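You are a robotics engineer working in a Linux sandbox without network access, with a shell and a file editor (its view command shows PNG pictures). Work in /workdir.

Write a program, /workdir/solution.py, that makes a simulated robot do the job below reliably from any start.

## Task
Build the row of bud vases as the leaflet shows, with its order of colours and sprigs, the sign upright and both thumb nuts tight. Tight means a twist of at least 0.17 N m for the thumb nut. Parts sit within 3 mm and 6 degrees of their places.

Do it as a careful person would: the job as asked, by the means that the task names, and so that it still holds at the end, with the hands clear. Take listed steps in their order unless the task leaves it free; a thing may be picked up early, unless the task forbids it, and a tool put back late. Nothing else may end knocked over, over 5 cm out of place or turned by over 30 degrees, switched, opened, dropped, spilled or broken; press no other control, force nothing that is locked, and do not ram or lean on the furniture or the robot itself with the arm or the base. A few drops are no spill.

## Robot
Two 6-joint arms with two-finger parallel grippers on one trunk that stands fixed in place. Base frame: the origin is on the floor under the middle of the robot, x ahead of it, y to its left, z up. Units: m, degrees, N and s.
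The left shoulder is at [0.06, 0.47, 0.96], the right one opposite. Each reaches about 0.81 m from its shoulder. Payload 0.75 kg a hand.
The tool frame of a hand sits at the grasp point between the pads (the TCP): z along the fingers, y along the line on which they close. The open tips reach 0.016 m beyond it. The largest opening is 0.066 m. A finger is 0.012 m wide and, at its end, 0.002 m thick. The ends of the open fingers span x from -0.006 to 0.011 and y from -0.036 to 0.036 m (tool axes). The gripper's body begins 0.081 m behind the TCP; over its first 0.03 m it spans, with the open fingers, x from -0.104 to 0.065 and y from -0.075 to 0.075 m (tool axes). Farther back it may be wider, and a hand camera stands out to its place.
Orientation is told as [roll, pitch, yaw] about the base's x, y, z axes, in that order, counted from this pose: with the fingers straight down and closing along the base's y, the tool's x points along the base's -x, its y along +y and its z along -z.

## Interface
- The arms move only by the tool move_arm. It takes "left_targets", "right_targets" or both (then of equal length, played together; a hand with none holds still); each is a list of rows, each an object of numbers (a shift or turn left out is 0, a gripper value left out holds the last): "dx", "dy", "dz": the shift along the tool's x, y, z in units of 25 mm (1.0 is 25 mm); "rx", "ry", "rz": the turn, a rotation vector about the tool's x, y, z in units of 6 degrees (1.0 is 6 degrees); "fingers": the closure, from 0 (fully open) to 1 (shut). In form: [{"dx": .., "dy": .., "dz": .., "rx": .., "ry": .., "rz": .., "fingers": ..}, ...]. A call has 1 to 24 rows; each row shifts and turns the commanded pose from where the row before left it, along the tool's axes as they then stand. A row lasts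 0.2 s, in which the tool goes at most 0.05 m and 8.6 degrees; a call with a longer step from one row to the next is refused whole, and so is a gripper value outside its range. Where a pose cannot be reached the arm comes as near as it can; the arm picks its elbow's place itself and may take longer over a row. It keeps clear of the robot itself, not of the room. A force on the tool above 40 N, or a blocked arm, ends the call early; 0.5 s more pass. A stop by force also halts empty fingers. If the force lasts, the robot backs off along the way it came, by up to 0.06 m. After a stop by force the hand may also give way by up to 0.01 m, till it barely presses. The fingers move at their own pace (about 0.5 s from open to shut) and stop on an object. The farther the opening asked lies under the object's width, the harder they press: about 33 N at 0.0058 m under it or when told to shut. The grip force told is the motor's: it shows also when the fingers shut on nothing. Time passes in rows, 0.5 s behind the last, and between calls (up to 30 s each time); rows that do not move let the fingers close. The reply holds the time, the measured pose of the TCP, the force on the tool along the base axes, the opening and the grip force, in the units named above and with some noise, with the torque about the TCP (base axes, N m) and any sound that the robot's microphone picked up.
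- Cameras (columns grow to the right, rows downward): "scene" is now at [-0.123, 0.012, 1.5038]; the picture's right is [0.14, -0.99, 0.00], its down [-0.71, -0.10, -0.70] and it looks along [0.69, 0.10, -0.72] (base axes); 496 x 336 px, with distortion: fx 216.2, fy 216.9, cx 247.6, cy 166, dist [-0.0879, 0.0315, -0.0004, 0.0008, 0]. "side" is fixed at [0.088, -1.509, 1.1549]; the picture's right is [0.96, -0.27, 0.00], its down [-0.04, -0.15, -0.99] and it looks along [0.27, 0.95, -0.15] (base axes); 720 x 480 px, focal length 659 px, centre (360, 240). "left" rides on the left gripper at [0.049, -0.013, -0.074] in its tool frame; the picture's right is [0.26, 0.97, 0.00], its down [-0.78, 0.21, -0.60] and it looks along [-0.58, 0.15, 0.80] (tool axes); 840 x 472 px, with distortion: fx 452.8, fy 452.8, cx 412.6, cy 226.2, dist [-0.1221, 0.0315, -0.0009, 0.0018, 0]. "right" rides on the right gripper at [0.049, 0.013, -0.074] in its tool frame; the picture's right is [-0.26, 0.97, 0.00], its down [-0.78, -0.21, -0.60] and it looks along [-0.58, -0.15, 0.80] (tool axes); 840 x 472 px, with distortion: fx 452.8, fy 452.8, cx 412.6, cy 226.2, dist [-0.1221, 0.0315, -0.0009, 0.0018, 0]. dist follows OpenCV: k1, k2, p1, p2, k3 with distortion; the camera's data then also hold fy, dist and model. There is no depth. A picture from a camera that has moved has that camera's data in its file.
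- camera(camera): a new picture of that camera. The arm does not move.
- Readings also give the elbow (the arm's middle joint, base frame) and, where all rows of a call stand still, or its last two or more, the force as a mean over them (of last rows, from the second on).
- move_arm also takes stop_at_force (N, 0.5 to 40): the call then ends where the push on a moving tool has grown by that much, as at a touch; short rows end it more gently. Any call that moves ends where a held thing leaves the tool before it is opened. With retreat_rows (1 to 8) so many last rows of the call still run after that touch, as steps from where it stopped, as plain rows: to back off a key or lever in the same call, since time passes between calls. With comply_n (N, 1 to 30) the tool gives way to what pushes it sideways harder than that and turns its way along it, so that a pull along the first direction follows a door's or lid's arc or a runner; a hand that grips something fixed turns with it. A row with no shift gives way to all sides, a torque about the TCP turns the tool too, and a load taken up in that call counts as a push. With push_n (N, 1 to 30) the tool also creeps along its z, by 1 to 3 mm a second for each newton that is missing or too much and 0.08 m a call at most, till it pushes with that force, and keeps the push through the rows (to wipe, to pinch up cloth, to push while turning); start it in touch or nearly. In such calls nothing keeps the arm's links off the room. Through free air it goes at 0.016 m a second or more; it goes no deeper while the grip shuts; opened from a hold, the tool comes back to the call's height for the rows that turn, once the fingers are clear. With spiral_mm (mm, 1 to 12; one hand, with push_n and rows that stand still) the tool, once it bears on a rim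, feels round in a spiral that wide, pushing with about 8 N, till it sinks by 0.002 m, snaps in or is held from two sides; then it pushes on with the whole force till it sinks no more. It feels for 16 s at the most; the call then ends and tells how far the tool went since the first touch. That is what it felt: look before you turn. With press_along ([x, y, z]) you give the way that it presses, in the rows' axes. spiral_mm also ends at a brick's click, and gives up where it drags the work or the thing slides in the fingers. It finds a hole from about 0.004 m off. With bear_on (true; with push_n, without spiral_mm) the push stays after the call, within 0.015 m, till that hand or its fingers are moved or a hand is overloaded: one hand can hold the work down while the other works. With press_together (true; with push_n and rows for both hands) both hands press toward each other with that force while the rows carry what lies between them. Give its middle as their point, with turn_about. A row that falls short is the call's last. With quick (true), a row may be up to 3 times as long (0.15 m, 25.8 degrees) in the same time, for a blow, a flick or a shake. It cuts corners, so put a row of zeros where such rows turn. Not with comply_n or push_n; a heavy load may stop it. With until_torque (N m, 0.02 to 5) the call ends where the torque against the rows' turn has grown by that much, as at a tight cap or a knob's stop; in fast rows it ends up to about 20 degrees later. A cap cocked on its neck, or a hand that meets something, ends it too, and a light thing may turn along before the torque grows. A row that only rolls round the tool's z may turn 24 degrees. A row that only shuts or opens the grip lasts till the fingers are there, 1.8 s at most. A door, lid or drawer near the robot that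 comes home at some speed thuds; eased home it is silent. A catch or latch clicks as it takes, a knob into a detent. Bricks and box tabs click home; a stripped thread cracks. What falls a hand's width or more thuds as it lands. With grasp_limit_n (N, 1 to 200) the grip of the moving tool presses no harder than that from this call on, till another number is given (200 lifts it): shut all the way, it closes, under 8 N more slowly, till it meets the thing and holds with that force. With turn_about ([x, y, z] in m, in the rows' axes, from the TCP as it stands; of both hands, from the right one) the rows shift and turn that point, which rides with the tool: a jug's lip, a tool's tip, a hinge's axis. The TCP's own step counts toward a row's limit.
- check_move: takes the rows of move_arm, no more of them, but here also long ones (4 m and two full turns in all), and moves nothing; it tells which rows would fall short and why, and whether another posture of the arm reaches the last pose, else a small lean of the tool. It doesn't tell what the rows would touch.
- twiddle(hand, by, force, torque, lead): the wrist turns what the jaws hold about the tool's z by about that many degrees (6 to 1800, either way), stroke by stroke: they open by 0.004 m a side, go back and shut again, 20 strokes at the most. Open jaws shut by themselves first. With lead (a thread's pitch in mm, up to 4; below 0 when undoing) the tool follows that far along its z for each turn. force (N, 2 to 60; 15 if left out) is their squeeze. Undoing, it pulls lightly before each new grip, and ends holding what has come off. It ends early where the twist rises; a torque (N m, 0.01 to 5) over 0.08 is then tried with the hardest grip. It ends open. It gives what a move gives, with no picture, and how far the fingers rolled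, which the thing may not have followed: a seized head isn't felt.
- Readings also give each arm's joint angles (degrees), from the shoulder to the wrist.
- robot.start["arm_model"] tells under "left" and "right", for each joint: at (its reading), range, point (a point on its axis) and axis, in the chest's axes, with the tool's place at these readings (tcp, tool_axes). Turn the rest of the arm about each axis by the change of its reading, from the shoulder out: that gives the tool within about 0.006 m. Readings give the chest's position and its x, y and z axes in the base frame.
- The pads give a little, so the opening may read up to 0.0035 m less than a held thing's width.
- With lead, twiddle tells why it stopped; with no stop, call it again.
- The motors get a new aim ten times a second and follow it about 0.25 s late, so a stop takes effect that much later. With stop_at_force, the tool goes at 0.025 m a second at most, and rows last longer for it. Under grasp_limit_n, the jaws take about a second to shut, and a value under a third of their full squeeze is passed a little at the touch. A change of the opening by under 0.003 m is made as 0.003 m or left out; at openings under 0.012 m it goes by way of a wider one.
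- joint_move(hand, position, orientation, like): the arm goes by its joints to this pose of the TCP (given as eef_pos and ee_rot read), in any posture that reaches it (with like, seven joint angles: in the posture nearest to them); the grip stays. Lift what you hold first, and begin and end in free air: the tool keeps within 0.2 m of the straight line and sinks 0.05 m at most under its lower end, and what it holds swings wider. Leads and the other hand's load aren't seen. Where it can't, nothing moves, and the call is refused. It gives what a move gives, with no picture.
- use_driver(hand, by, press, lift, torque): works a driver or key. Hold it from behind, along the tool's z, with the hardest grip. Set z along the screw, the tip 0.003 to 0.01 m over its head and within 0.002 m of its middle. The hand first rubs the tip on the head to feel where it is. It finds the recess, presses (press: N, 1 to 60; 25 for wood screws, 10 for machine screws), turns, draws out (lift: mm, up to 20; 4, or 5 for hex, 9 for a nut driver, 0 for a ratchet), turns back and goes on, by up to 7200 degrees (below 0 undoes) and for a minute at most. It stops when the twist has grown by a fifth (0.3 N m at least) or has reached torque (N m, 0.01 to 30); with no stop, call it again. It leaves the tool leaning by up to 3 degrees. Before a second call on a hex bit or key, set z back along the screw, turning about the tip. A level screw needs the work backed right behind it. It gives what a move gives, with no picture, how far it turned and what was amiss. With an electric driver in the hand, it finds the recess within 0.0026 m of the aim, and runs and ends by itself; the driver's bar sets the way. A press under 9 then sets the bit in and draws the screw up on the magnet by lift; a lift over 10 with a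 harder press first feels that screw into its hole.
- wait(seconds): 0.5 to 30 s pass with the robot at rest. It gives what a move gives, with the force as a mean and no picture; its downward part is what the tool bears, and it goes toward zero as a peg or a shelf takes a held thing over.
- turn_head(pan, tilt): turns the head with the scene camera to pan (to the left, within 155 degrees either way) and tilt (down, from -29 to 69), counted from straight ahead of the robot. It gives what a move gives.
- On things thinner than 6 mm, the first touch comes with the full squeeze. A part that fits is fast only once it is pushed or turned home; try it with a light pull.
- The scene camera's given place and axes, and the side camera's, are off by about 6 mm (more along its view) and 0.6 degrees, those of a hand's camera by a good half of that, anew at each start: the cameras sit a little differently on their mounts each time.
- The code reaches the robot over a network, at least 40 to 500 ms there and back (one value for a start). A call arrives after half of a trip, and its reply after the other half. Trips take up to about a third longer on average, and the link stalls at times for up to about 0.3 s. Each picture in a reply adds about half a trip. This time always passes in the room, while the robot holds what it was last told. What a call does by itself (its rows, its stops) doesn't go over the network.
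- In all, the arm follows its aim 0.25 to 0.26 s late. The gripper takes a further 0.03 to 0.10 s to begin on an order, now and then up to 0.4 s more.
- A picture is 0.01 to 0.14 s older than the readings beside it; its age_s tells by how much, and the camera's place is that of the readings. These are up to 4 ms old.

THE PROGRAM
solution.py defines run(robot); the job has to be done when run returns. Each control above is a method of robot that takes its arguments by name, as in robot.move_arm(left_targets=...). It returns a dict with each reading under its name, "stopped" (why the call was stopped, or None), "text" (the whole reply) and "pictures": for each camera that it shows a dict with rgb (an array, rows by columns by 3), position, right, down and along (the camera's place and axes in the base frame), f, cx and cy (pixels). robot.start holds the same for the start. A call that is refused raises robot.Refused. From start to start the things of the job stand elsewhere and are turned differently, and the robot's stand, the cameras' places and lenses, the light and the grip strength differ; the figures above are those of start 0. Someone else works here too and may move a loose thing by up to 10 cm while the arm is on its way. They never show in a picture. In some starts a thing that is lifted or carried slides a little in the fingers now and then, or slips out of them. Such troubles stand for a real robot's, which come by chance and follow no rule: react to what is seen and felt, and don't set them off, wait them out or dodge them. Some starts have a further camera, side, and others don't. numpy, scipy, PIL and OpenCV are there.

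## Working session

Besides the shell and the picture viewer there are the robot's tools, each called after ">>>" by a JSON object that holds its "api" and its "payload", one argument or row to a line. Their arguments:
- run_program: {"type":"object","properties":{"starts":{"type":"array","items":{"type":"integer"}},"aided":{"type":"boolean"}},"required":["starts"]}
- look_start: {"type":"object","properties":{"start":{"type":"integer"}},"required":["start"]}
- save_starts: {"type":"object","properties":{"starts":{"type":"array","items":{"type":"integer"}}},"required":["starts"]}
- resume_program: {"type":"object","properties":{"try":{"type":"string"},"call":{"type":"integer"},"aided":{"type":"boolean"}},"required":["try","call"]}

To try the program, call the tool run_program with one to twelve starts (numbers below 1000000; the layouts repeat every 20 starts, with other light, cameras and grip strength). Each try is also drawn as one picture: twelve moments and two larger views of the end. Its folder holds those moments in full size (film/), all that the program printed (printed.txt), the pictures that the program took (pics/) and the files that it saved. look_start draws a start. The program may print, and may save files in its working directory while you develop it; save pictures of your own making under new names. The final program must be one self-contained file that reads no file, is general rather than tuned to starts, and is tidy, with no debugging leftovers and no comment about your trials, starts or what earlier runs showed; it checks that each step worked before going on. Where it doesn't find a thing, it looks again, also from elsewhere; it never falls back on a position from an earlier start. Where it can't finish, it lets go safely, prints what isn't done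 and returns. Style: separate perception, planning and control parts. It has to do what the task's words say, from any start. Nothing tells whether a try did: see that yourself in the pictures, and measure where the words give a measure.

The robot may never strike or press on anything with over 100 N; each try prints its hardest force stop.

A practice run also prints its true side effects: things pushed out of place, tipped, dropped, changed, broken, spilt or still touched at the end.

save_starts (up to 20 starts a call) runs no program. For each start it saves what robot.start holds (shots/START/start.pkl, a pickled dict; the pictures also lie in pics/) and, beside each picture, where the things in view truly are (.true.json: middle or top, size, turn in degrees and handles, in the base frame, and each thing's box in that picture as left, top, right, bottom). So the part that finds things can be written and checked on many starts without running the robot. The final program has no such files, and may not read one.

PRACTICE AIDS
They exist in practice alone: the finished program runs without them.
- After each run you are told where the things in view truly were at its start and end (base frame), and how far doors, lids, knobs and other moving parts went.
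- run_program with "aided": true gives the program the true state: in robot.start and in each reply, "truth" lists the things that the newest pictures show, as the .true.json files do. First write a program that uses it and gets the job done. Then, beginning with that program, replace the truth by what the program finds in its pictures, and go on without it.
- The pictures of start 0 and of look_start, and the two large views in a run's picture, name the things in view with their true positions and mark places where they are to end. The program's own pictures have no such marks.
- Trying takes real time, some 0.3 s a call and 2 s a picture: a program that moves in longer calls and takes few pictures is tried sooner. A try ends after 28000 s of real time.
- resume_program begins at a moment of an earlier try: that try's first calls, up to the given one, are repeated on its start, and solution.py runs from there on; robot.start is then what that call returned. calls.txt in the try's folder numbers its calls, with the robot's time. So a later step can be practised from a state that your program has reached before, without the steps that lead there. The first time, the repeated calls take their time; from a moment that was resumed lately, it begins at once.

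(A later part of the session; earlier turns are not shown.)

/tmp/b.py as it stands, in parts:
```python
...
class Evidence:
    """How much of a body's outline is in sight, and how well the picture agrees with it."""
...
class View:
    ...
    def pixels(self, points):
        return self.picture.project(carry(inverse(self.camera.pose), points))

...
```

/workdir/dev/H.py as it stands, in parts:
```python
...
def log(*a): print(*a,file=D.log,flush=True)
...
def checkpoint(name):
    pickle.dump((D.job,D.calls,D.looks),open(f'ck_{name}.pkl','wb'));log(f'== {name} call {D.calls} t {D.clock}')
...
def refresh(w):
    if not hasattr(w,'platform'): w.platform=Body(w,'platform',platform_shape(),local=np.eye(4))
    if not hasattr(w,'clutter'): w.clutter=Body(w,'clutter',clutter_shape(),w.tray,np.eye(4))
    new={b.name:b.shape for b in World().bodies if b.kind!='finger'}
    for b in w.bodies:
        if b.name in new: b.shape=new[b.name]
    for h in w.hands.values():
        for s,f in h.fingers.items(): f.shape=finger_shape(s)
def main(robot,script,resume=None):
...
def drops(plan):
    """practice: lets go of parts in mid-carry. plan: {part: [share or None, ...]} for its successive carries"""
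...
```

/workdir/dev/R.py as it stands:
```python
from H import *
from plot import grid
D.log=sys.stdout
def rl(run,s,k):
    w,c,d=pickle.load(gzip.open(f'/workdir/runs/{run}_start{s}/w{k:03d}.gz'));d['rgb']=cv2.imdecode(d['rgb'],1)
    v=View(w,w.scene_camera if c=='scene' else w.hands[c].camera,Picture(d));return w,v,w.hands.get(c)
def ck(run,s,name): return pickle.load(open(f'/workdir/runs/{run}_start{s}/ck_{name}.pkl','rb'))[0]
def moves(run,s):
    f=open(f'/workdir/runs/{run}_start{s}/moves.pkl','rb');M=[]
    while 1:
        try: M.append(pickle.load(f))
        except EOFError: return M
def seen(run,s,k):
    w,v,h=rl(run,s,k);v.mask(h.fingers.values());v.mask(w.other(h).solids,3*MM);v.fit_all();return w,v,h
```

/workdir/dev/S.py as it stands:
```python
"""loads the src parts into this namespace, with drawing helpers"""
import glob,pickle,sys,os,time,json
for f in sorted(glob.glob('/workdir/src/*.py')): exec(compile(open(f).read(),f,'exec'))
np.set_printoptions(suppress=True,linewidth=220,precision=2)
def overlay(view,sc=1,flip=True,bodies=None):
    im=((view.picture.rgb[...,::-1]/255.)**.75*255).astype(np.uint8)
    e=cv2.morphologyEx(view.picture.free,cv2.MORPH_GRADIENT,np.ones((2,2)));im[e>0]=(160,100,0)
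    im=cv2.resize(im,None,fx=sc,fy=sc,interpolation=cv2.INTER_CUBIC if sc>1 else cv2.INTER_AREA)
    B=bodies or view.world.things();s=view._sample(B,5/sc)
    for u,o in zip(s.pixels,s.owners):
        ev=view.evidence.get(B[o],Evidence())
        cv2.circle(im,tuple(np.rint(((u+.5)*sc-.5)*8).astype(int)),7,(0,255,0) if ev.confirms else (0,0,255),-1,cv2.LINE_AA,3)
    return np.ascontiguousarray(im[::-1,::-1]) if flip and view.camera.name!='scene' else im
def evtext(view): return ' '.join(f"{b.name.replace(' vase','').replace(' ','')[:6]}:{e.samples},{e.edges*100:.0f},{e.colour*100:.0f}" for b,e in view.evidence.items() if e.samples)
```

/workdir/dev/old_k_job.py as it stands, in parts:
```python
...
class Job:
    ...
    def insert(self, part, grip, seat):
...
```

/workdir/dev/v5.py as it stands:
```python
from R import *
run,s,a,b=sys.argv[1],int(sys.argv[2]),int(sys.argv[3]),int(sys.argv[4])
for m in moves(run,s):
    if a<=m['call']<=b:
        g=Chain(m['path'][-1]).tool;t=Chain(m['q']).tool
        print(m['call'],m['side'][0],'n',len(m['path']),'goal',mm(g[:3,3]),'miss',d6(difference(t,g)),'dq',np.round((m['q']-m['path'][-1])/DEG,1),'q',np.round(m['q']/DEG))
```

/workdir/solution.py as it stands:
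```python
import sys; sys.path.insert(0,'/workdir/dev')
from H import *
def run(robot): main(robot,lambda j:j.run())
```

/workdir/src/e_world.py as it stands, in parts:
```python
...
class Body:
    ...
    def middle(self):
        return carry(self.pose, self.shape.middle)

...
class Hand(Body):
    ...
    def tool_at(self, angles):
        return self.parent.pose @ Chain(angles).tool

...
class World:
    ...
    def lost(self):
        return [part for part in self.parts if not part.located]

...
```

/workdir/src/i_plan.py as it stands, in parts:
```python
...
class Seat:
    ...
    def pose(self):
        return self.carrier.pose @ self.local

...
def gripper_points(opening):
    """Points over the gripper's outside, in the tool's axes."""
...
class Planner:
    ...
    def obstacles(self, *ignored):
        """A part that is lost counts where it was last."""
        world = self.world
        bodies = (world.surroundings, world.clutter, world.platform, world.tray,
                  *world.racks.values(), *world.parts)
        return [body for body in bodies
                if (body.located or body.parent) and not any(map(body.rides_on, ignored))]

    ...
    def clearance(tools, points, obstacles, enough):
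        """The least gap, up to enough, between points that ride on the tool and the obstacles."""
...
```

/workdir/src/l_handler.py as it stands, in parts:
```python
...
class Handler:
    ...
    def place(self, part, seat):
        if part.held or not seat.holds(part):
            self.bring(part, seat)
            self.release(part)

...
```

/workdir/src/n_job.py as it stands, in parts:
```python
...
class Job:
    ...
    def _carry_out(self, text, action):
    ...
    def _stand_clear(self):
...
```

View /workdir/dev/m.png

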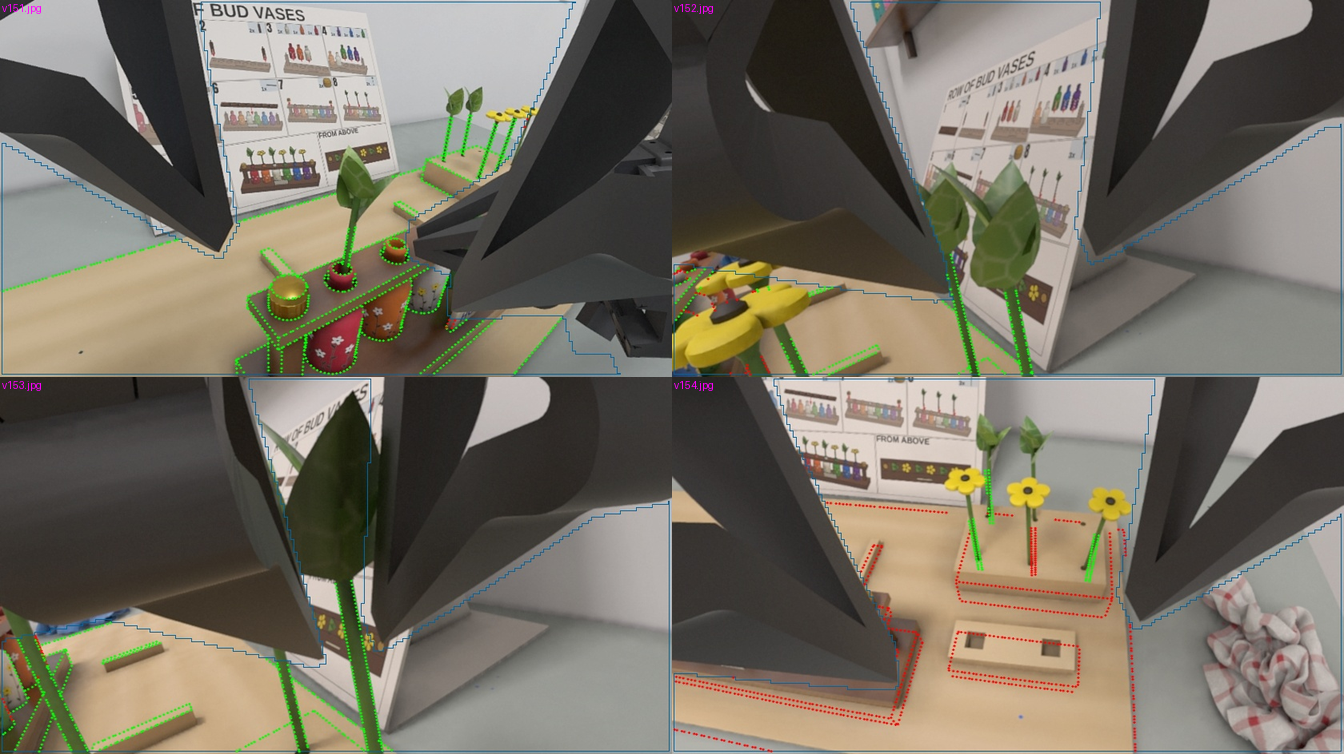

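```bash
cd /workdir/dev && cat > v9.py <<'E'
from R import *
w=ck('030',127,'x645').world;refresh(w);p=Planner(w);h=w.hands['right']
for m in moves('030',127):
    if 640<=m['call']<=648:
        for op in (.014,.066):
            print(m['call'],op,[round(1e3*p.clearance([h.tool_at(a)],gripper_points(op),p.obstacles(h),.06)) for a in m['path']])
E
python3 v9.py; grep -h "hold .* sprig" ../runs/030_start*/log.txt | awk '{print $2}' | sort | uniq -c | tr '\n' ' '; grep -E "^64[3-8] " ../runs/030_start127/text.txt | grep -oE "clock: [0-9.]+|heard[^|]*" | tr '\n' ' '
```

```text
640 0.014 [8, 5, 4, 1]
640 0.066 [10, 9, 9, 4]
641 0.014 [0, -1]
641 0.066 [3, 2]
643 0.014 [-1]
643 0.066 [2]
646 0.014 [2, 3, 6, 8, 11, 14]
646 0.066 [-1, 1, 5, 6, 6, 8]
648 0.014 [15, 15, 16, 24, 34, 47, 60, 60, 60, 60, 60, 60, 60, 60, 60, 60, 60, 60, 60, 60, 60, 60, 60, 60, 60, 60, 60, 60, 60, 60, 60, 60, 60, 60, 60, 60]
648 0.066 [18, 25, 26, 27, 33, 47, 60, 60, 60, 60, 60, 60, 60, 60, 60, 60, 60, 60, 60, 60, 60, 60, 60, 60, 60, 60, 60, 60, 60, 60, 60, 60, 60, 60, 60, 60]
      1 0.002       3 0.0023       3 0.0024       4 0.0025       7 0.0027       6 0.0028       5 0.0029       9 0.003      15 0.0032      47 0.0033      59 0.0034      66 0.0035      44 0.0036       5 0.0037 clock: 1645.0 clock: 1648.0 clock: 1649.9 clock: 1652.1 clock: 1657.8 clock: 1661.3 
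```

```bash
cd /workdir && cat > dev/droprun.py <<'E'
import sys; sys.path.insert(0,'/workdir/dev')
from H import *
def script(j):
    w=j.world;rng=np.random.default_rng(int(os.getcwd().split('start')[-1]))
    chance=dict(post=.4,vase=.5,nut=.7,sprig=.4,rail=.25)
    drops({p:[rng.uniform(.15,.6)] for p in w.parts if rng.random()<chance.get(p.kind,0)})
    skipped=set();place=Handler.place;current=[None]
    def pl(s,part,seat):
        if part not in skipped and seat.carrier not in skipped: current[0]=part;place(s,part,seat)
    Handler.place=pl;Job.ATTEMPTS=6
    while j.steps:
        if not j._carry_out(*j.steps[0]):
            log('FAILED',j.steps[0][0]);print('FAILED')
            gone=[p for p in {current[0],*w.lost()} if p]
            if not gone or any(p.kind not in('vase','sprig') for p in gone) or 'place' not in j.steps[0][0]: break
            j._stand_clear()
            for p in gone:
                skipped.add(p)
                if p in w.parts: w.parts.remove(p)
        del j.steps[0];checkpoint(f's{len(j.steps)}')
        if len(j.steps)==1 and skipped: break
def run(robot):
    S.print=lambda *a:None
    main(robot,script)
E
cp dev/droprun.py solution.py; mkdir -p dev/snap/031 && cp src/*.py dev/snap/031/; python3 -c "import solution"
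```

```text
(no output)
```

>>> {"api": "run_program", "payload": {
  "starts": [132,133,134,135,136,137,138,139]
}}

```text
start 132: the program ran to its end; ended at 1635 s after 638 calls; force stops 0; side effects: none; picture: runs/031_start132/film.png
truly, at the start (base frame, m): vase stand base middle [0.448, 0.025, 0.761], turned -90.0 degrees; square post middle [0.483, -0.24, 0.799], turned -90.0 degrees; square post middle [0.483, -0.32, 0.799], turned -90.0 degrees; red bud vase middle [0.573, 0.28, 0.796], turned -90.0 degrees; money plant sprig middle [0.646, -0.233, 0.835], turned -90.0 degrees; orange bud vase middle [0.488, 0.28, 0.796], turned -40.0 degrees; yellow silk flower middle [0.571, -0.228, 0.824], turned -90.0 degrees; white bud vase middle [0.573, 0.345, 0.796], turned 10.0 degrees; money plant sprig middle [0.646, -0.293, 0.835], turned -90.0 degrees; green bud vase middle [0.488, 0.41, 0.796], turned 60.0 degrees; yellow silk flower middle [0.571, -0.288, 0.824], turned -90.0 degrees; blue bud vase middle [0.573, 0.41, 0.796], turned 110.0 degrees; money plant sprig middle [0.646, -0.353, 0.835], turned -90.0 degrees; purple bud vase middle [0.488, 0.345, 0.796], turned 160.0 degrees; yellow silk flower middle [0.571, -0.348, 0.824], turned -90.0 degrees; neck rail middle [0.578, 0.025, 0.768], turned -90.0 degrees
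truly, at the end (base frame, m): vase stand base middle [0.449, 0.024, 0.761], turned -90.0 degrees; square post middle [0.461, 0.201, 0.805], turned 90.0 degrees; square post middle [0.461, -0.153, 0.805], turned -90.0 degrees; red bud vase middle [0.461, 0.159, 0.811], turned -133.0 degrees; money plant sprig middle [0.647, -0.233, 0.835], turned -90.0 degrees; orange bud vase middle [0.54, 0.194, 0.768], turned -24.0 degrees; yellow silk flower middle [0.571, -0.228, 0.824], turned -90.0 degrees; white bud vase middle [0.461, 0.051, 0.811], turned -21.0 degrees; money plant sprig middle [0.647, -0.293, 0.835], turned -90.0 degrees; green bud vase middle [0.461, -0.003, 0.811], turned 55.0 degrees; yellow silk flower middle [0.571, -0.288, 0.824], turned -90.0 degrees; blue bud vase middle [0.461, -0.056, 0.811], turned 80.0 degrees; money plant sprig middle [0.647, -0.353, 0.835], turned -90.0 degrees; purple bud vase middle [0.461, -0.111, 0.811], turned 116.0 degrees; yellow silk flower middle [0.571, -0.348, 0.824], turned -90.0 degrees; neck rail middle [0.461, 0.025, 0.843], turned -90.0 degrees
FAILED
FAILED

start 133: the program ran to its end; ended at 1243 s after 501 calls; force stops 0; side effects: vr knob1 is still touched; vr knob1 does not stay where it was left; picture: runs/031_start133/film.png
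truly, at the start (base frame, m): vase stand base middle [0.457, 0.022, 0.761], turned -90.0 degrees; square post middle [0.492, -0.243, 0.799], turned -90.0 degrees; square post middle [0.492, -0.323, 0.799], turned -90.0 degrees; red bud vase middle [0.582, 0.277, 0.796], turned -90.0 degrees; money plant sprig middle [0.656, -0.235, 0.835], turned -90.0 degrees; orange bud vase middle [0.497, 0.277, 0.796], turned -40.0 degrees; yellow silk flower middle [0.58, -0.231, 0.824], turned -90.0 degrees; white bud vase middle [0.582, 0.342, 0.796], turned 10.0 degrees; money plant sprig middle [0.656, -0.295, 0.835], turned -90.0 degrees; green bud vase middle [0.497, 0.407, 0.796], turned 60.0 degrees; yellow silk flower middle [0.58, -0.291, 0.824], turned -90.0 degrees; blue bud vase middle [0.582, 0.407, 0.796], turned 110.0 degrees; money plant sprig middle [0.656, -0.355, 0.835], turned -90.0 degrees; purple bud vase middle [0.497, 0.342, 0.796], turned 160.0 degrees; yellow silk flower middle [0.58, -0.351, 0.824], turned -90.0 degrees; neck rail middle [0.587, 0.022, 0.768], turned -90.0 degrees
truly, at the end (base frame, m): vase stand base middle [0.457, 0.022, 0.761], turned -90.0 degrees; square post middle [0.469, 0.199, 0.805], turned 91.0 degrees; square post middle [0.469, -0.155, 0.805], turned -90.0 degrees; red bud vase middle [0.469, 0.156, 0.811], turned -112.0 degrees; money plant sprig middle [0.656, -0.235, 0.835], turned -90.0 degrees; orange bud vase middle [0.47, 0.102, 0.811], turned -71.0 degrees; yellow silk flower middle [0.58, -0.231, 0.824], turned -90.0 degrees; white bud vase middle [0.47, 0.048, 0.811], turned -39.0 degrees; money plant sprig middle [0.656, -0.295, 0.835], turned -90.0 degrees; green bud vase middle [0.469, -0.006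, 0.811], turned 51.0 degrees; yellow silk flower middle [0.58, -0.291, 0.824], turned -90.0 degrees; blue bud vase middle [0.469, -0.059, 0.811], turned -100.0 degrees; money plant sprig middle [0.656, -0.355, 0.835], turned -90.0 degrees; purple bud vase middle [0.469, -0.112, 0.811], turned -52.0 degrees; yellow silk flower middle [0.58, -0.351, 0.824], turned -90.0 degrees; neck rail middle [0.469, 0.022, 0.843], turned -90.0 degrees
FAILED

start 134: the program ran to its end; ended at 2889 s after 1009 calls; force stops 0; side effects: painted tee was pushed out of place; picture: runs/031_start134/film.png
truly, at the start (base frame, m): vase stand base middle [0.457, 0.022, 0.761], turned -90.0 degrees; square post middle [0.492, -0.243, 0.799], turned -90.0 degrees; square post middle [0.492, -0.323, 0.799], turned -90.0 degrees; red bud vase middle [0.582, 0.277, 0.796], turned -90.0 degrees; money plant sprig middle [0.656, -0.235, 0.835], turned -90.0 degrees; orange bud vase middle [0.497, 0.277, 0.796], turned -40.0 degrees; yellow silk flower middle [0.58, -0.231, 0.824], turned -90.0 degrees; white bud vase middle [0.582, 0.342, 0.796], turned 10.0 degrees; money plant sprig middle [0.656, -0.295, 0.835], turned -90.0 degrees; green bud vase middle [0.497, 0.407, 0.796], turned 60.0 degrees; yellow silk flower middle [0.58, -0.291, 0.824], turned -90.0 degrees; blue bud vase middle [0.582, 0.407, 0.796], turned 110.0 degrees; money plant sprig middle [0.656, -0.355, 0.835], turned -90.0 degrees; purple bud vase middle [0.497, 0.342, 0.796], turned 160.0 degrees; yellow silk flower middle [0.58, -0.351, 0.824], turned -90.0 degrees; neck rail middle [0.587, 0.022, 0.768], turned -90.0 degrees
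truly, at the end (base frame, m): vase stand base middle [0.457, 0.024, 0.761], turned -90.0 degrees; square post middle [0.468, 0.2, 0.805], turned 90.0 degrees; square post middle [0.469, -0.153, 0.805], turned -90.0 degrees; red bud vase middle [0.556, 0.323, 0.769], turned 15.0 degrees; money plant sprig middle [0.657, -0.235, 0.835], turned -90.0 degrees; orange bud vase middle [0.469, 0.104, 0.811], turned -67.0 degrees; yellow silk flower middle [0.579, -0.23, 0.824], turned -90.0 degrees; white bud vase middle [0.528, 0.209, 0.777], turned 78.0 degrees; money plant sprig middle [0.657, -0.295, 0.835], turned -90.0 degrees; green bud vase middle [0.292, -0.002, 0.787], turned 157.0 degrees; yellow silk flower middle [0.579, -0.29, 0.824], turned -90.0 degrees; blue bud vase middle [0.47, -0.058, 0.811], turned -117.0 degrees; money plant sprig middle [0.656, -0.355, 0.835], turned -90.0 degrees; purple bud vase middle [0.329, 0.096, 0.787], turned 96.0 degrees; yellow silk flower middle [0.579, -0.35, 0.824], turned -90.0 degrees; neck rail middle [0.589, 0.022, 0.768], turned -92.0 degrees
FAILED
FAILED
FAILED
FAILED

start 135: the program ran to its end; ended at 3945 s after 1445 calls; force stops 1, the hardest at 40 N; side effects: none; picture: runs/031_start135/film.png
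truly, at the start (base frame, m): vase stand base middle [0.457, 0.022, 0.761], turned -90.0 degrees; square post middle [0.492, -0.243, 0.799], turned -90.0 degrees; square post middle [0.492, -0.323, 0.799], turned -90.0 degrees; red bud vase middle [0.582, 0.277, 0.796], turned -90.0 degrees; money plant sprig middle [0.656, -0.235, 0.835], turned -90.0 degrees; orange bud vase middle [0.497, 0.277, 0.796], turned -40.0 degrees; yellow silk flower middle [0.58, -0.23, 0.824], turned -90.0 degrees; white bud vase middle [0.582, 0.342, 0.796], turned 10.0 degrees; money plant sprig middle [0.656, -0.295, 0.835], turned -90.0 degrees; green bud vase middle [0.497, 0.407, 0.796], turned 60.0 degrees; yellow silk flower middle [0.58, -0.29, 0.824], turned -90.0 degrees; blue bud vase middle [0.582, 0.407, 0.796], turned 110.0 degrees; money plant sprig middle [0.656, -0.355, 0.835], turned -90.0 degrees; purple bud vase middle [0.497, 0.342, 0.796], turned 160.0 degrees; yellow silk flower middle [0.58, -0.35, 0.824], turned -90.0 degrees; neck rail middle [0.587, 0.022, 0.768], turned -90.0 degrees
truly, at the end (base frame, m): vase stand base middle [0.456, 0.022, 0.761], turned -90.0 degrees; square post middle [0.469, 0.199, 0.805], turned 88.0 degrees; square post middle [0.468, -0.155, 0.805], turned -92.0 degrees; red bud vase middle [0.468, 0.156, 0.811], turned -116.0 degrees; money plant sprig middle [0.464, -0.065, 0.856], turned -162.0 degrees; orange bud vase middle [0.469, 0.104, 0.811], turned -69.0 degrees; yellow silk flower middle [0.468, -0.116, 0.845], turned -122.0 degrees; white bud vase middle [0.469, 0.049, 0.811], turned -48.0 degrees; money plant sprig middle [0.469, 0.047, 0.856], turned -101.0 degrees; green bud vase middle [0.468, -0.005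, 0.811], turned -34.0 degrees; yellow silk flower middle [0.471, -0.007, 0.845], turned -162.0 degrees; blue bud vase middle [0.469, -0.059, 0.811], turned 98.0 degrees; money plant sprig middle [0.465, 0.149, 0.856], turned -127.0 degrees; purple bud vase middle [0.468, -0.113, 0.811], turned 44.0 degrees; yellow silk flower middle [0.329, 0.032, 0.755], turned -52.0 degrees; neck rail middle [0.469, 0.021, 0.843], turned -90.0 degrees
FAILED

start 136: the program ran to its end; ended at 5683 s after 1918 calls; force stops 1, the hardest at 103 N; side effects: none; picture: runs/031_start136/film.png
truly, at the start (base frame, m): vase stand base middle [0.449, 0.017, 0.761], turned -91.0 degrees; square post middle [0.481, -0.248, 0.799], turned -91.0 degrees; square post middle [0.479, -0.328, 0.799], turned -91.0 degrees; red bud vase middle [0.578, 0.27, 0.796], turned -91.0 degrees; money plant sprig middle [0.644, -0.243, 0.835], turned -91.0 degrees; orange bud vase middle [0.493, 0.272, 0.796], turned -41.0 degrees; yellow silk flower middle [0.568, -0.237, 0.824], turned -91.0 degrees; white bud vase middle [0.579, 0.335, 0.796], turned 9.0 degrees; money plant sprig middle [0.643, -0.303, 0.835], turned -91.0 degrees; green bud vase middle [0.495, 0.401, 0.796], turned 59.0 degrees; yellow silk flower middle [0.568, -0.297, 0.824], turned -91.0 degrees; blue bud vase middle [0.579, 0.4, 0.796], turned 109.0 degrees; money plant sprig middle [0.643, -0.363, 0.835], turned -91.0 degrees; purple bud vase middle [0.494, 0.336, 0.796], turned 159.0 degrees; yellow silk flower middle [0.567, -0.357, 0.824], turned -91.0 degrees; neck rail middle [0.579, 0.015, 0.768], turned -91.0 degrees
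truly, at the end (base frame, m): vase stand base middle [0.466, 0.022, 0.761], turned -88.0 degrees; square post middle [0.471, 0.2, 0.805], turned 91.0 degrees; square post middle [0.484, -0.154, 0.805], turned -90.0 degrees; red bud vase middle [0.472, 0.158, 0.811], turned -114.0 degrees; money plant sprig middle [0.482, -0.06, 0.856], turned -106.0 degrees; orange bud vase middle [0.474, 0.104, 0.811], turned -52.0 degrees; yellow silk flower middle [0.498, -0.173, 0.778], turned 126.0 degrees; white bud vase middle [0.477, 0.05, 0.811], turned -36.0 degrees; money plant sprig middle [0.298, -0.021, 0.748], turned -153.0 degrees; green bud vase middle [0.478, -0.005, 0.811], turned -91.0 degrees; yellow silk flower middle [0.48, -0.007, 0.845], turned 137.0 degrees; blue bud vase middle [0.48, -0.057, 0.811], turned 85.0 degrees; money plant sprig middle [0.48, 0.159, 0.856], turned -11.0 degrees; purple bud vase middle [0.482, -0.112, 0.811], turned -168.0 degrees; yellow silk flower middle [0.715, -0.003, 0.755], turned -24.0 degrees; neck rail middle [0.478, 0.022, 0.843], turned -88.0 degrees
FAILED
FAILED
FAILED

start 137: the program ran to its end; ended at 2284 s after 850 calls; force stops 0; side effects: none; picture: runs/031_start137/film.png
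truly, at the start (base frame, m): vase stand base middle [0.441, 0.018, 0.761], turned -89.0 degrees; square post middle [0.48, -0.246, 0.799], turned -89.0 degrees; square post middle [0.481, -0.326, 0.799], turned -89.0 degrees; red bud vase middle [0.562, 0.275, 0.796], turned -89.0 degrees; money plant sprig middle [0.643, -0.236, 0.835], turned -89.0 degrees; orange bud vase middle [0.477, 0.274, 0.796], turned -39.0 degrees; yellow silk flower middle [0.567, -0.233, 0.824], turned -89.0 degrees; white bud vase middle [0.561, 0.34, 0.796], turned 11.0 degrees; money plant sprig middle [0.644, -0.296, 0.835], turned -89.0 degrees; green bud vase middle [0.475, 0.404, 0.796], turned 61.0 degrees; yellow silk flower middle [0.568, -0.293, 0.824], turned -89.0 degrees; blue bud vase middle [0.559, 0.405, 0.796], turned 111.0 degrees; money plant sprig middle [0.645, -0.356, 0.835], turned -89.0 degrees; purple bud vase middle [0.476, 0.339, 0.796], turned 161.0 degrees; yellow silk flower middle [0.569, -0.353, 0.824], turned -89.0 degrees; neck rail middle [0.571, 0.02, 0.768], turned -89.0 degrees
truly, at the end (base frame, m): vase stand base middle [0.441, 0.018, 0.761], turned -89.0 degrees; square post middle [0.451, 0.195, 0.805], turned 91.0 degrees; square post middle [0.456, -0.159, 0.805], turned -90.0 degrees; red bud vase middle [0.451, 0.153, 0.811], turned -127.0 degrees; money plant sprig middle [0.643, -0.236, 0.835], turned -89.0 degrees; orange bud vase middle [0.453, 0.1, 0.811], turned -56.0 degrees; yellow silk flower middle [0.567, -0.232, 0.824], turned -89.0 degrees; white bud vase middle [0.453, 0.045, 0.811], turned -36.0 degrees; money plant sprig middle [0.644, -0.296, 0.835], turned -89.0 degrees; green bud vase middle [0.454, -0.009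, 0.811], turned 59.0 degrees; yellow silk flower middle [0.568, -0.292, 0.824], turned -89.0 degrees; blue bud vase middle [0.454, -0.063, 0.811], turned -117.0 degrees; money plant sprig middle [0.645, -0.356, 0.835], turned -89.0 degrees; purple bud vase middle [0.455, -0.118, 0.811], turned 177.0 degrees; yellow silk flower middle [0.569, -0.352, 0.824], turned -89.0 degrees; neck rail middle [0.454, 0.018, 0.843], turned -89.0 degrees
FAILED

start 138: the program ran to its end; ended at 1135 s after 538 calls; force stops 0; side effects: vr knob1 is still touched; picture: runs/031_start138/film.png
truly, at the start (base frame, m): vase stand base middle [0.457, 0.022, 0.761], turned -90.0 degrees; square post middle [0.492, -0.243, 0.799], turned -90.0 degrees; square post middle [0.492, -0.323, 0.799], turned -90.0 degrees; red bud vase middle [0.582, 0.277, 0.796], turned -90.0 degrees; money plant sprig middle [0.656, -0.235, 0.835], turned -90.0 degrees; orange bud vase middle [0.497, 0.277, 0.796], turned -40.0 degrees; yellow silk flower middle [0.58, -0.231, 0.824], turned -90.0 degrees; white bud vase middle [0.582, 0.342, 0.796], turned 10.0 degrees; money plant sprig middle [0.656, -0.295, 0.835], turned -90.0 degrees; green bud vase middle [0.497, 0.407, 0.796], turned 60.0 degrees; yellow silk flower middle [0.58, -0.291, 0.824], turned -90.0 degrees; blue bud vase middle [0.582, 0.407, 0.796], turned 110.0 degrees; money plant sprig middle [0.656, -0.355, 0.835], turned -90.0 degrees; purple bud vase middle [0.497, 0.342, 0.796], turned 160.0 degrees; yellow silk flower middle [0.58, -0.351, 0.824], turned -90.0 degrees; neck rail middle [0.587, 0.022, 0.768], turned -90.0 degrees
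truly, at the end (base frame, m): vase stand base middle [0.457, 0.022, 0.761], turned -90.0 degrees; square post middle [0.469, 0.199, 0.805], turned 91.0 degrees; square post middle [0.469, -0.156, 0.805], turned -90.0 degrees; red bud vase middle [0.469, 0.156, 0.811], turned -119.0 degrees; money plant sprig middle [0.656, -0.235, 0.835], turned -90.0 degrees; orange bud vase middle [0.469, 0.102, 0.811], turned -68.0 degrees; yellow silk flower middle [0.58, -0.231, 0.824], turned -90.0 degrees; white bud vase middle [0.47, 0.048, 0.811], turned -39.0 degrees; money plant sprig middle [0.656, -0.295, 0.835], turned -90.0 degrees; green bud vase middle [0.469, -0.006, 0.811], turned -31.0 degrees; yellow silk flower middle [0.58, -0.291, 0.824], turned -90.0 degrees; blue bud vase middle [0.469, -0.06, 0.811], turned -17.0 degrees; money plant sprig middle [0.656, -0.355, 0.835], turned -90.0 degrees; purple bud vase middle [0.469, -0.114, 0.811], turned 41.0 degrees; yellow silk flower middle [0.58, -0.351, 0.824], turned -90.0 degrees; neck rail middle [0.468, 0.021, 0.843], turned -90.0 degrees
FAILED

start 139: the program ran to its end; ended at 511 s after 154 calls; force stops 0; side effects: none; picture: runs/031_start139/film.png
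truly, at the start (base frame, m): vase stand base middle [0.457, 0.022, 0.761], turned -90.0 degrees; square post middle [0.492, -0.243, 0.799], turned -90.0 degrees; square post middle [0.492, -0.323, 0.799], turned -90.0 degrees; red bud vase middle [0.582, 0.277, 0.796], turned -90.0 degrees; money plant sprig middle [0.656, -0.235, 0.835], turned -90.0 degrees; orange bud vase middle [0.497, 0.277, 0.796], turned -40.0 degrees; yellow silk flower middle [0.58, -0.231, 0.824], turned -90.0 degrees; white bud vase middle [0.582, 0.342, 0.796], turned 10.0 degrees; money plant sprig middle [0.656, -0.295, 0.835], turned -90.0 degrees; green bud vase middle [0.497, 0.407, 0.796], turned 60.0 degrees; yellow silk flower middle [0.58, -0.291, 0.824], turned -90.0 degrees; blue bud vase middle [0.582, 0.407, 0.796], turned 110.0 degrees; money plant sprig middle [0.656, -0.355, 0.835], turned -90.0 degrees; purple bud vase middle [0.497, 0.342, 0.796], turned 160.0 degrees; yellow silk flower middle [0.58, -0.351, 0.824], turned -90.0 degrees; neck rail middle [0.587, 0.022, 0.768], turned -90.0 degrees
truly, at the end (base frame, m): vase stand base middle [0.457, 0.022, 0.761], turned -90.0 degrees; square post middle [0.334, -0.116, 0.753], turned -55.0 degrees; square post middle [0.492, -0.323, 0.799], turned -90.0 degrees; red bud vase middle [0.582, 0.277, 0.796], turned -90.0 degrees; money plant sprig middle [0.656, -0.235, 0.835], turned -90.0 degrees; orange bud vase middle [0.497, 0.277, 0.796], turned -40.0 degrees; yellow silk flower middle [0.58, -0.231, 0.824], turned -90.0 degrees; white bud vase middle [0.582, 0.342, 0.796], turned 10.0 degrees; money plant sprig middle [0.656, -0.295, 0.835], turned -90.0 degrees; green bud vase middle [0.497, 0.407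, 0.796], turned 60.0 degrees; yellow silk flower middle [0.58, -0.291, 0.824], turned -90.0 degrees; blue bud vase middle [0.582, 0.407, 0.796], turned 110.0 degrees; money plant sprig middle [0.656, -0.355, 0.835], turned -90.0 degrees; purple bud vase middle [0.497, 0.342, 0.796], turned 160.0 degrees; yellow silk flower middle [0.58, -0.351, 0.824], turned -90.0 degrees; neck rail middle [0.587, 0.022, 0.768], turned -90.0 degrees
FAILED
```

```bash
cd /workdir && cat > dev/dr.py <<'E'
import sys,glob,re
for f in sorted(glob.glob(f'/workdir/runs/{sys.argv[1]}_start*/log.txt')):
    out=[f.split('start')[1][:-8]+':'];last=None
    for l in open(f):
        l=l.strip();t=None
        if l.startswith('DROP'): t='\n  '+re.sub(r'\.\d','',l[5:])
        elif l.startswith('SETBACK'):
            t=re.sub(r'^SETBACK (place|start|tighten|check) the (\w+ )*?(vase|post|sprig|nut|rail|sign|whole) ','',l);n=t.split()[-1]
            t=re.sub(r'stopped in row \d+ \(\w+ hand\): ','',t.rsplit(' ',1)[0]);t=re.sub(r'\b(the|money|plant|sprig|there|is|to|be) ?','',t)[:42]
            if t==last: out.append('"');continue
            last=t;out.append(f'[{t} {n}]');continue
        elif l.startswith('FAILED'): t='FAILED'
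        elif l.startswith('Traceback'): t='EXC'
        if t: out.append(t);last=None
    print(' '.join(out))
E
python3 dev/dr.py 031
```

```text
132: 
  orange vase (482 173 877) [dropped for practice 169] [re no way grip orange vase 191] " " " " FAILED [held thing left ol 309] " 
  nut (406 -154 858) [dropped for practice 530] [something holds right hand up 560] [re no way grip nut 581] " " " FAILED
133: 
  blue vase (594 237 881) [dropped for practice 217] 
  purple vase (526 258 873) [dropped for practice 304] 
  nut (409 -139 872) [dropped for practice 454] [something holds right hand up 491] " [right hand did not get where it was sent 499] " " FAILED
134: 
  post (493 -237 804) [dropped for practice 94] 
  red vase (564 252 876) [dropped for practice 154] [re no way grip red vase 175] " " " " FAILED 
  orange vase (500 280 819) [dropped for practice 266] 
  white vase (555 205 877) [dropped for practice 321] [re no way grip white vase 343] " " " " FAILED 
  green vase (514 366 879) [dropped for practice 439] [not seen where expected: orange vase 499] [green vase did not enter its place 638] [something holds right hand up 671] " " FAILED 
  blue vase (590 374 800) [dropped for practice 710] [not seen where expected: purple vase 790] [not seen where expected: rail 841] " " " " FAILED
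135: 
  post (486 -305 805) [dropped for practice 94] 
  white vase (575 338 851) [dropped for practice 215] 
  blue vase (580 348 892) [dropped for practice 293] 
  nut (432 -219 889) [dropped for practice 554] 
  money plant sprig (594 -160 947) [dropped for practice 823] [force on ol passed its limit at 40 N (read 848] [not seen where expected: base 938] " " " " 
  flower sprig (551 -338 968) [dropped for practice 1153] [flower not seen in fingers 1258] " " " " FAILED [flower not quite where it was 1386]
136: 
  white vase (570 342 862) [dropped for practice 180] 
  green vase (524 274 884) [dropped for practice 243] 
  rail (573 23 859) [dropped for practice 411] 
  nut (406 -318 845) [dropped for practice 562] [not seen where expected: nut 584] 
  money plant sprig (604 -200 947) [dropped for practice 806] 
  money plant sprig (560 -91 943) [dropped for practice 927] [re no way grip  950] " " " " FAILED [force on ol passed its limit at 103 N (rea 1044] [flower not quite where it was 1111] 
  flower sprig (569 -198 916) [dropped for practice 1147] [flower not quite where it was 1214] [flower cannot taken its place 1400] " " FAILED 
  flower sprig (565 -190 888) [dropped for practice 1809] [re no way grip flower  1834] " " " " FAILED
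137: 
  red vase (504 209 875) [dropped for practice 128] 
  blue vase (571 286 877) [dropped for practice 251] 
  nut (409 -204 874) [dropped for practice 434] [held thing left ol 505] [nut nowhere seen 625] " [re no way grip nut 826] " FAILED
138: 
  orange vase (493 279 862) [dropped for practice 139] 
  white vase (573 308 878) [dropped for practice 197] 
  blue vase (584 372 890) [dropped for practice 272] 
  nut (419 -181 873) [dropped for practice 434] [nut did not stay in its place 480] [something holds right hand up 520] " " " FAILED
139: 
  post (409 -88 790) [dropped for practice 49] [re no way grip post 74] " " " " FAILED
```

```bash
cd /workdir; cat > dev/seg.sh <<'E'
#!/bin/bash
# seg.sh run start firstcall lastcall : log between calls without plain view lines
awk -v a=$3 -v b=$4 'match($0,/#[0-9]+/){c=substr($0,RSTART+1,RLENGTH-1)+0} c>=a&&c<=b' /workdir/runs/$1_start$2/log.txt | awk '/^  v[0-9]+/{v=$1;next} /^==/{next} {print v,$0;v=""}' | sed -E 's/ +/ /g; s/the commanded pose.*//' | cut -c1-${5:-135}
E
chmod +x dev/seg.sh; dev/seg.sh 031 132 531 582; echo; dev/seg.sh 031 133 455 500; echo;  dev/seg.sh 031 138 435 525
```

```text
v158 examined nut (394.5 -168.1 760.5)(-0.6 165.4 -5.3) [(81, 0.53, 0.79), (71, 0.53, 0.89), (82, 0.62, 0.86)]
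 nut right tilt 165 (0.0 0.0 4.0) (394.5 -168.1 760.5) via table
v160 SETBACK start the left nut something holds the right hand up 560
v166 examined nut (397.5 -166.4 757.8)(-2.0 157.3 4.4) [(56, 0.64, 0.89), (46, 0.52, 0.84), (56, 0.58, 0.85)]
 SETBACK start the left nut there is no way to grip the nut 581

v137 examined nut (270.1 -99.2 740.8)(2.2 -7.5 -0.1) [(98, 0.54, 0.87), (99, 0.56, 0.89), (97, 0.51, 0.82)]
 nut right tilt 0 (-1.9 -0.5 9.5) (270.1 -99.2 740.8) via table
v140 hold 0.0252 (3.1 -0.1 -5.5)(0.9 -13.6 -0.3) nut:136,61,61 tray:21,74,50
v141 hold 0.0252 (3.0 -0.1 -5.3)(1.5 -13.7 -0.2) nut:136,54,61 tray:21,83,50
 REPLAN None
v142 hold 0.0252 (2.9 -0.1 -5.2)(1.9 -14.5 -0.2) nut:133,59,57 tray:49,83,50
 REPLAN None
 SETBACK start the left nut something holds the right hand up 491
v143 hold 0.0252 (4.5 -0.4 -7.1)(2.0 -28.1 -0.0) nut:87,65,56 tray:50,84,50
 REPLAN None
 SETBACK start the left nut something holds the right hand up 497
 SETBACK start the left nut the right hand did not get where it was sent 499
 SETBACK start the left nut the right hand did not get where it was sent 500
 SETBACK start the left nut the right hand did not get where it was sent 501
 FAILED start the left nut
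 end call 501 t 1242.6

v135 examined nut (425.5 -226.4 759.8)(76.0 64.7 -76.0) [(49, 0.81, 0.91), (74, 0.63, 0.35), (68, 0.58, 0.58)]
 nut right tilt 90 (0.0 0.0 8.0) (425.5 -226.4 759.8) via table
v138 hold 0.0228 (-6.1 -1.6 5.9)(0.3 -3.7 1.3) nut:82,67,41 tray:12,85,50
v139 hold 0.0228 (-7.7 -1.8 7.6)(0.4 -6.5 0.7) nut:107,70,71 tray:14,88,50
 REPLAN (False, True)
v140 hold 0.0228 (-0.2 0.0 0.3)(0.0 -0.3 -0.2) nut:106,67,89 tray:14,88,50
 at (10.6 0.7)
 wiggle (7.8 0.7)
 at (6.5 2.8)
 at (2.1 1.0)
v141 hold 0.0228 (-0.9 -0.0 1.4)(0.0 -1.1 -0.4) nut:83,74,51 tray:12,87,50
 in (-3.0 1.5)
v142 released (-3.8 -7.1 -0.0)(0.1 -0.0 -1.4) nut:78,67,88
v143 second (-3.7 -7.1 -0.5)(0.2 -0.0 -1.5) nut:50,44,84
 SETBACK start the left nut the nut did not stay in its place 480
v149 examined nut (422.1 -233.0 758.9)(78.5 65.0 -76.3) [(42, 0.79, 0.95), (67, 0.65, 0.34), (59, 0.61, 0.66)]
 nut right tilt 40 (0.0 0.0 12.0) (422.1 -233.0 758.9) via table
v152 hold 0.0228 (-0.4 0.3 0.2)(0.2 -1.2 -0.5) nut:74,70,62 tray:30,89,39
v153 hold 0.0228 (0.6 1.1 -3.0)(0.7 4.8 0.2) nut:109,74,51 tray:47,87,66
v154 hold 0.0224 (0.7 1.2 -3.3)(0.8 5.2 0.3) nut:66,90,12 tray:12,76,50
 SETBACK start the left nut something holds the right hand up 520
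v155 hold 0.0224 (0.8 1.3 -3.5)(0.8 5.4 0.3) nut:66,91,12 tray:11,84,50
 SETBACK start the left nut something holds the right hand up 526
```

```bash
cd /workdir/dev && cat > zoom.py <<'E'
"""zoom.py run expr size scale start:k,k,.. ... : crops round a part (pose as after the view)"""
from R import *
run,expr,sz,sc=sys.argv[1],sys.argv[2],int(sys.argv[3]),float(sys.argv[4]);rows=[]
for a in sys.argv[5:]:
    s,ks=a.split(':');row=[]
    for k in map(int,ks.split(',')):
        w,v,h=rl(run,s,k);n=eval(expr);n.located=True;v.evidence={n:Evidence(50,1,1)}
        c=np.clip(v.pixels(n.middle[None])[0],0,(839,471));im=overlay(v,sc,False,[n]);x,y=(c*sc).astype(int);r=sz//2
        im=np.pad(im,((r,r),(r,r),(0,0)))[y:y+sz,x:x+sz][::-1,::-1].copy();cv2.putText(im,f'{s}:{k}',(3,14),0,.5,(255,0,255),1);row.append(im)
    rows.append(np.hstack(row))
W=max(r.shape[1] for r in rows);cv2.imwrite('m.png',np.vstack([np.pad(r,((0,0),(0,W-r.shape[1]),(0,0))) for r in rows]))
E
python3 zoom.py 031 'w.nuts[0]' 250 1.6 132:156,157,158,159,160,166 133:135,136,137,139,140,143 138:133,135,138,149,152,154
```

```text
(no output)
```

View /workdir/dev/m.png

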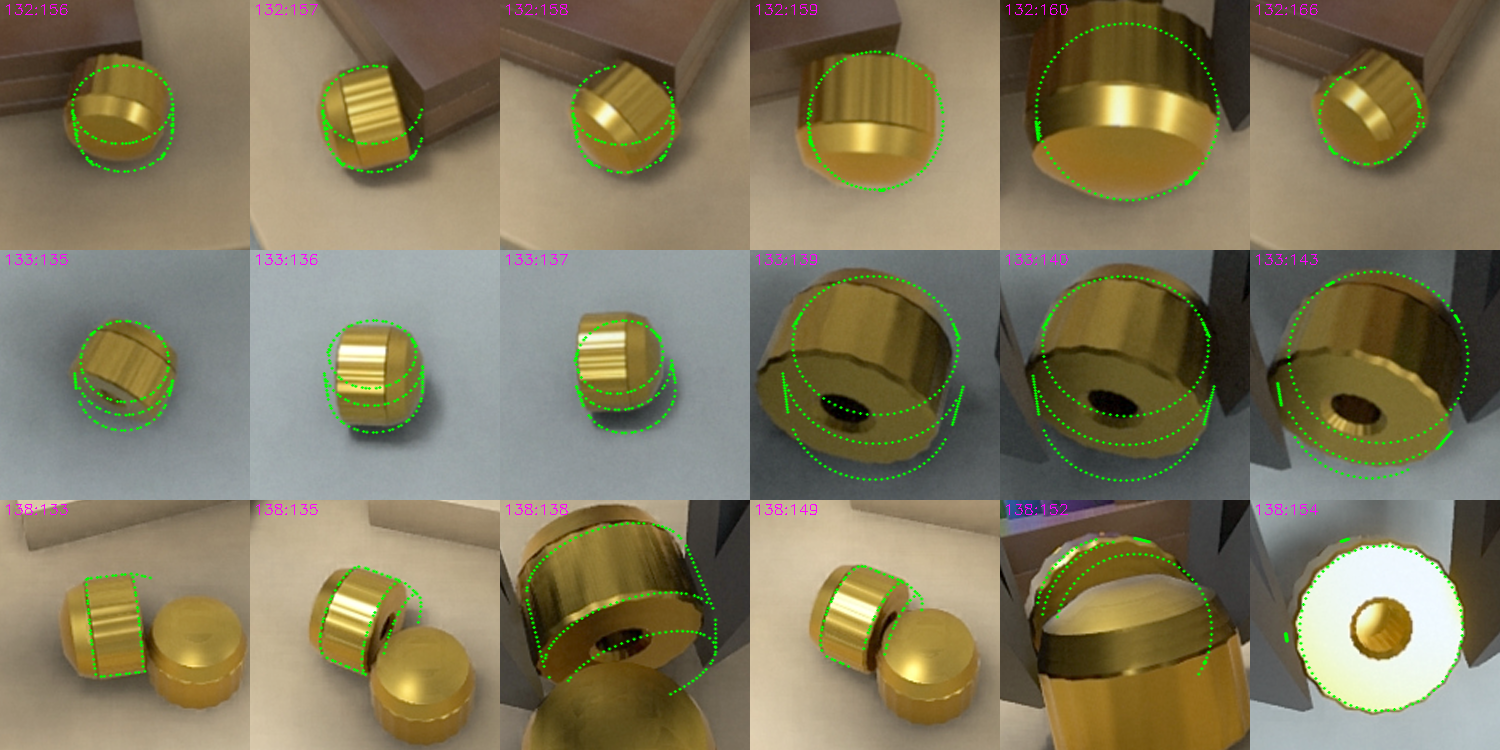

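```bash
cd /workdir; dev/seg.sh 031 136 1028 1046; echo; dev/seg.sh 031 135 824 852; cd dev; python3 v5.py 031 136 1036 1045 | cut -c1-160;  python3 v5.py 031 135 844 849 | cut -c1-160
```

```text
v255 TRACK base (-80.3 1.1 0.1)(0.0 0.0 0.0) 0.37865067682401393
v256 #1044 move_arm stopped in row 3 (right hand): the force on the tool passed its limit at 103 N (the readings are from after the sto
 SETBACK place the money plant sprig stopped in row 3 (right hand): the force on the tool passed its limit at 103 N (the readings are f
 #1045 move_arm None {'stops so far': '1, the hardest at 103 N'}
 #1046 move_arm None {'stops so far': '1, the hardest at 103 N'}

v213 examined money plant sprig (609.5 -132.8 753.1)(-48.0 75.5 51.7) [(122, 0.75, 0.54), (95, 0.79, 0.64), (101, 0.78, 0.5)]
 money plant sprig right tilt 125 (-0.0 0.0 90.0) (609.5 -132.8 753.1) via table
 #848 move_arm stopped in row 24 (right hand): the force on the tool passed its limit at 40 N (the readings are from after the stop); 
 SETBACK place the money plant sprig stopped in row 24 (right hand): the force on the tool passed its limit at 40 N (the readings are f
 #849 move_arm None {'stops so far': '1, the hardest at 40 N'}
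 #850 joint_move None {'stops so far': '1, the hardest at 40 N'}
 #851 move_arm None {'stops so far': '1, the hardest at 40 N'}
 #852 move_arm None {'stops so far': '1, the hardest at 40 N'}
1036 r n 2 goal (582.8 237.4 -96.9) miss (0.2 -1.4 0.1)(0.1 0.2 -0.2) dq [-0.2  0.  -0.   0.1  0.2  0.1] q [ 11.  53.  52.  44.  64. -81.]
1038 r n 1 goal (582.8 237.4 -96.9) miss (0.9 -1.3 0.2)(0.0 -0.2 -0.1) dq [-0.1 -0.   0.1  0.1 -0.1 -0.2] q [ 11.  53.  52.  44.  63. -81.]
1039 r n 1 goal (582.8 237.4 -96.9) miss (1.2 -0.5 3.9)(0.1 -0.5 0.3) dq [-0.1 -0.1 -0.4  0.1  0.3 -0.3] q [ 11.  53.  52.  44.  64. -81.]
1040 r n 1 goal (582.8 237.4 -96.9) miss (0.1 -1.0 -2.1)(0.1 -0.1 -0.5) dq [-0.1 -0.2  0.8  0.3 -0.8 -0.2] q [ 11.  53.  53.  44.  63. -81.]
1041 r n 1 goal (582.8 237.4 -96.9) miss (0.6 -0.3 -1.1)(0.1 0.1 -0.0) dq [-0.1  0.3 -0.2  0.1  0.1 -0. ] q [ 11.  54.  52.  44.  64. -81.]
1042 r n 1 goal (582.8 237.4 -96.9) miss (1.0 -0.6 -1.3)(-0.0 -0.0 -0.1) dq [-0.1  0.3 -0.3 -0.  -0.  -0. ] q [ 11.  54.  52.  44.  63. -81.]
1043 r n 1 goal (582.8 237.4 -96.9) miss (0.7 -0.8 -0.1)(0.0 -0.1 -0.1) dq [-0.1 -0.   0.1  0.1 -0.2 -0.1] q [ 11.  53.  52.  44.  63. -81.]
845 r n 11 goal (481.9 370.3 -30.8) miss (-0.2 -0.3 -1.0)(-0.2 0.1 -0.1) dq [ 0.1  0.1 -0.1 -0.2  0.1  0.2] q [38. 52. 32. -0. 85.  2.]
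848 r n 47 goal (556.3 386.6 -156.4) miss (14.5 11.6 78.1)(1.4 -7.0 2.5) dq [ 0.2 -5.3 -2.6 -2.   1.5 -1.3] q [ 32.  49.  60.  21.  24. 123.]
849 r n 6 goal (543.7 372.3 -45.2) miss (-1.3 -2.4 -1.6)(0.3 0.4 -0.3) dq [-0.2 -0.3  0.8  0.9 -0.3 -0.4] q [ 31.  38.  74.  26.  22. 119.]
```

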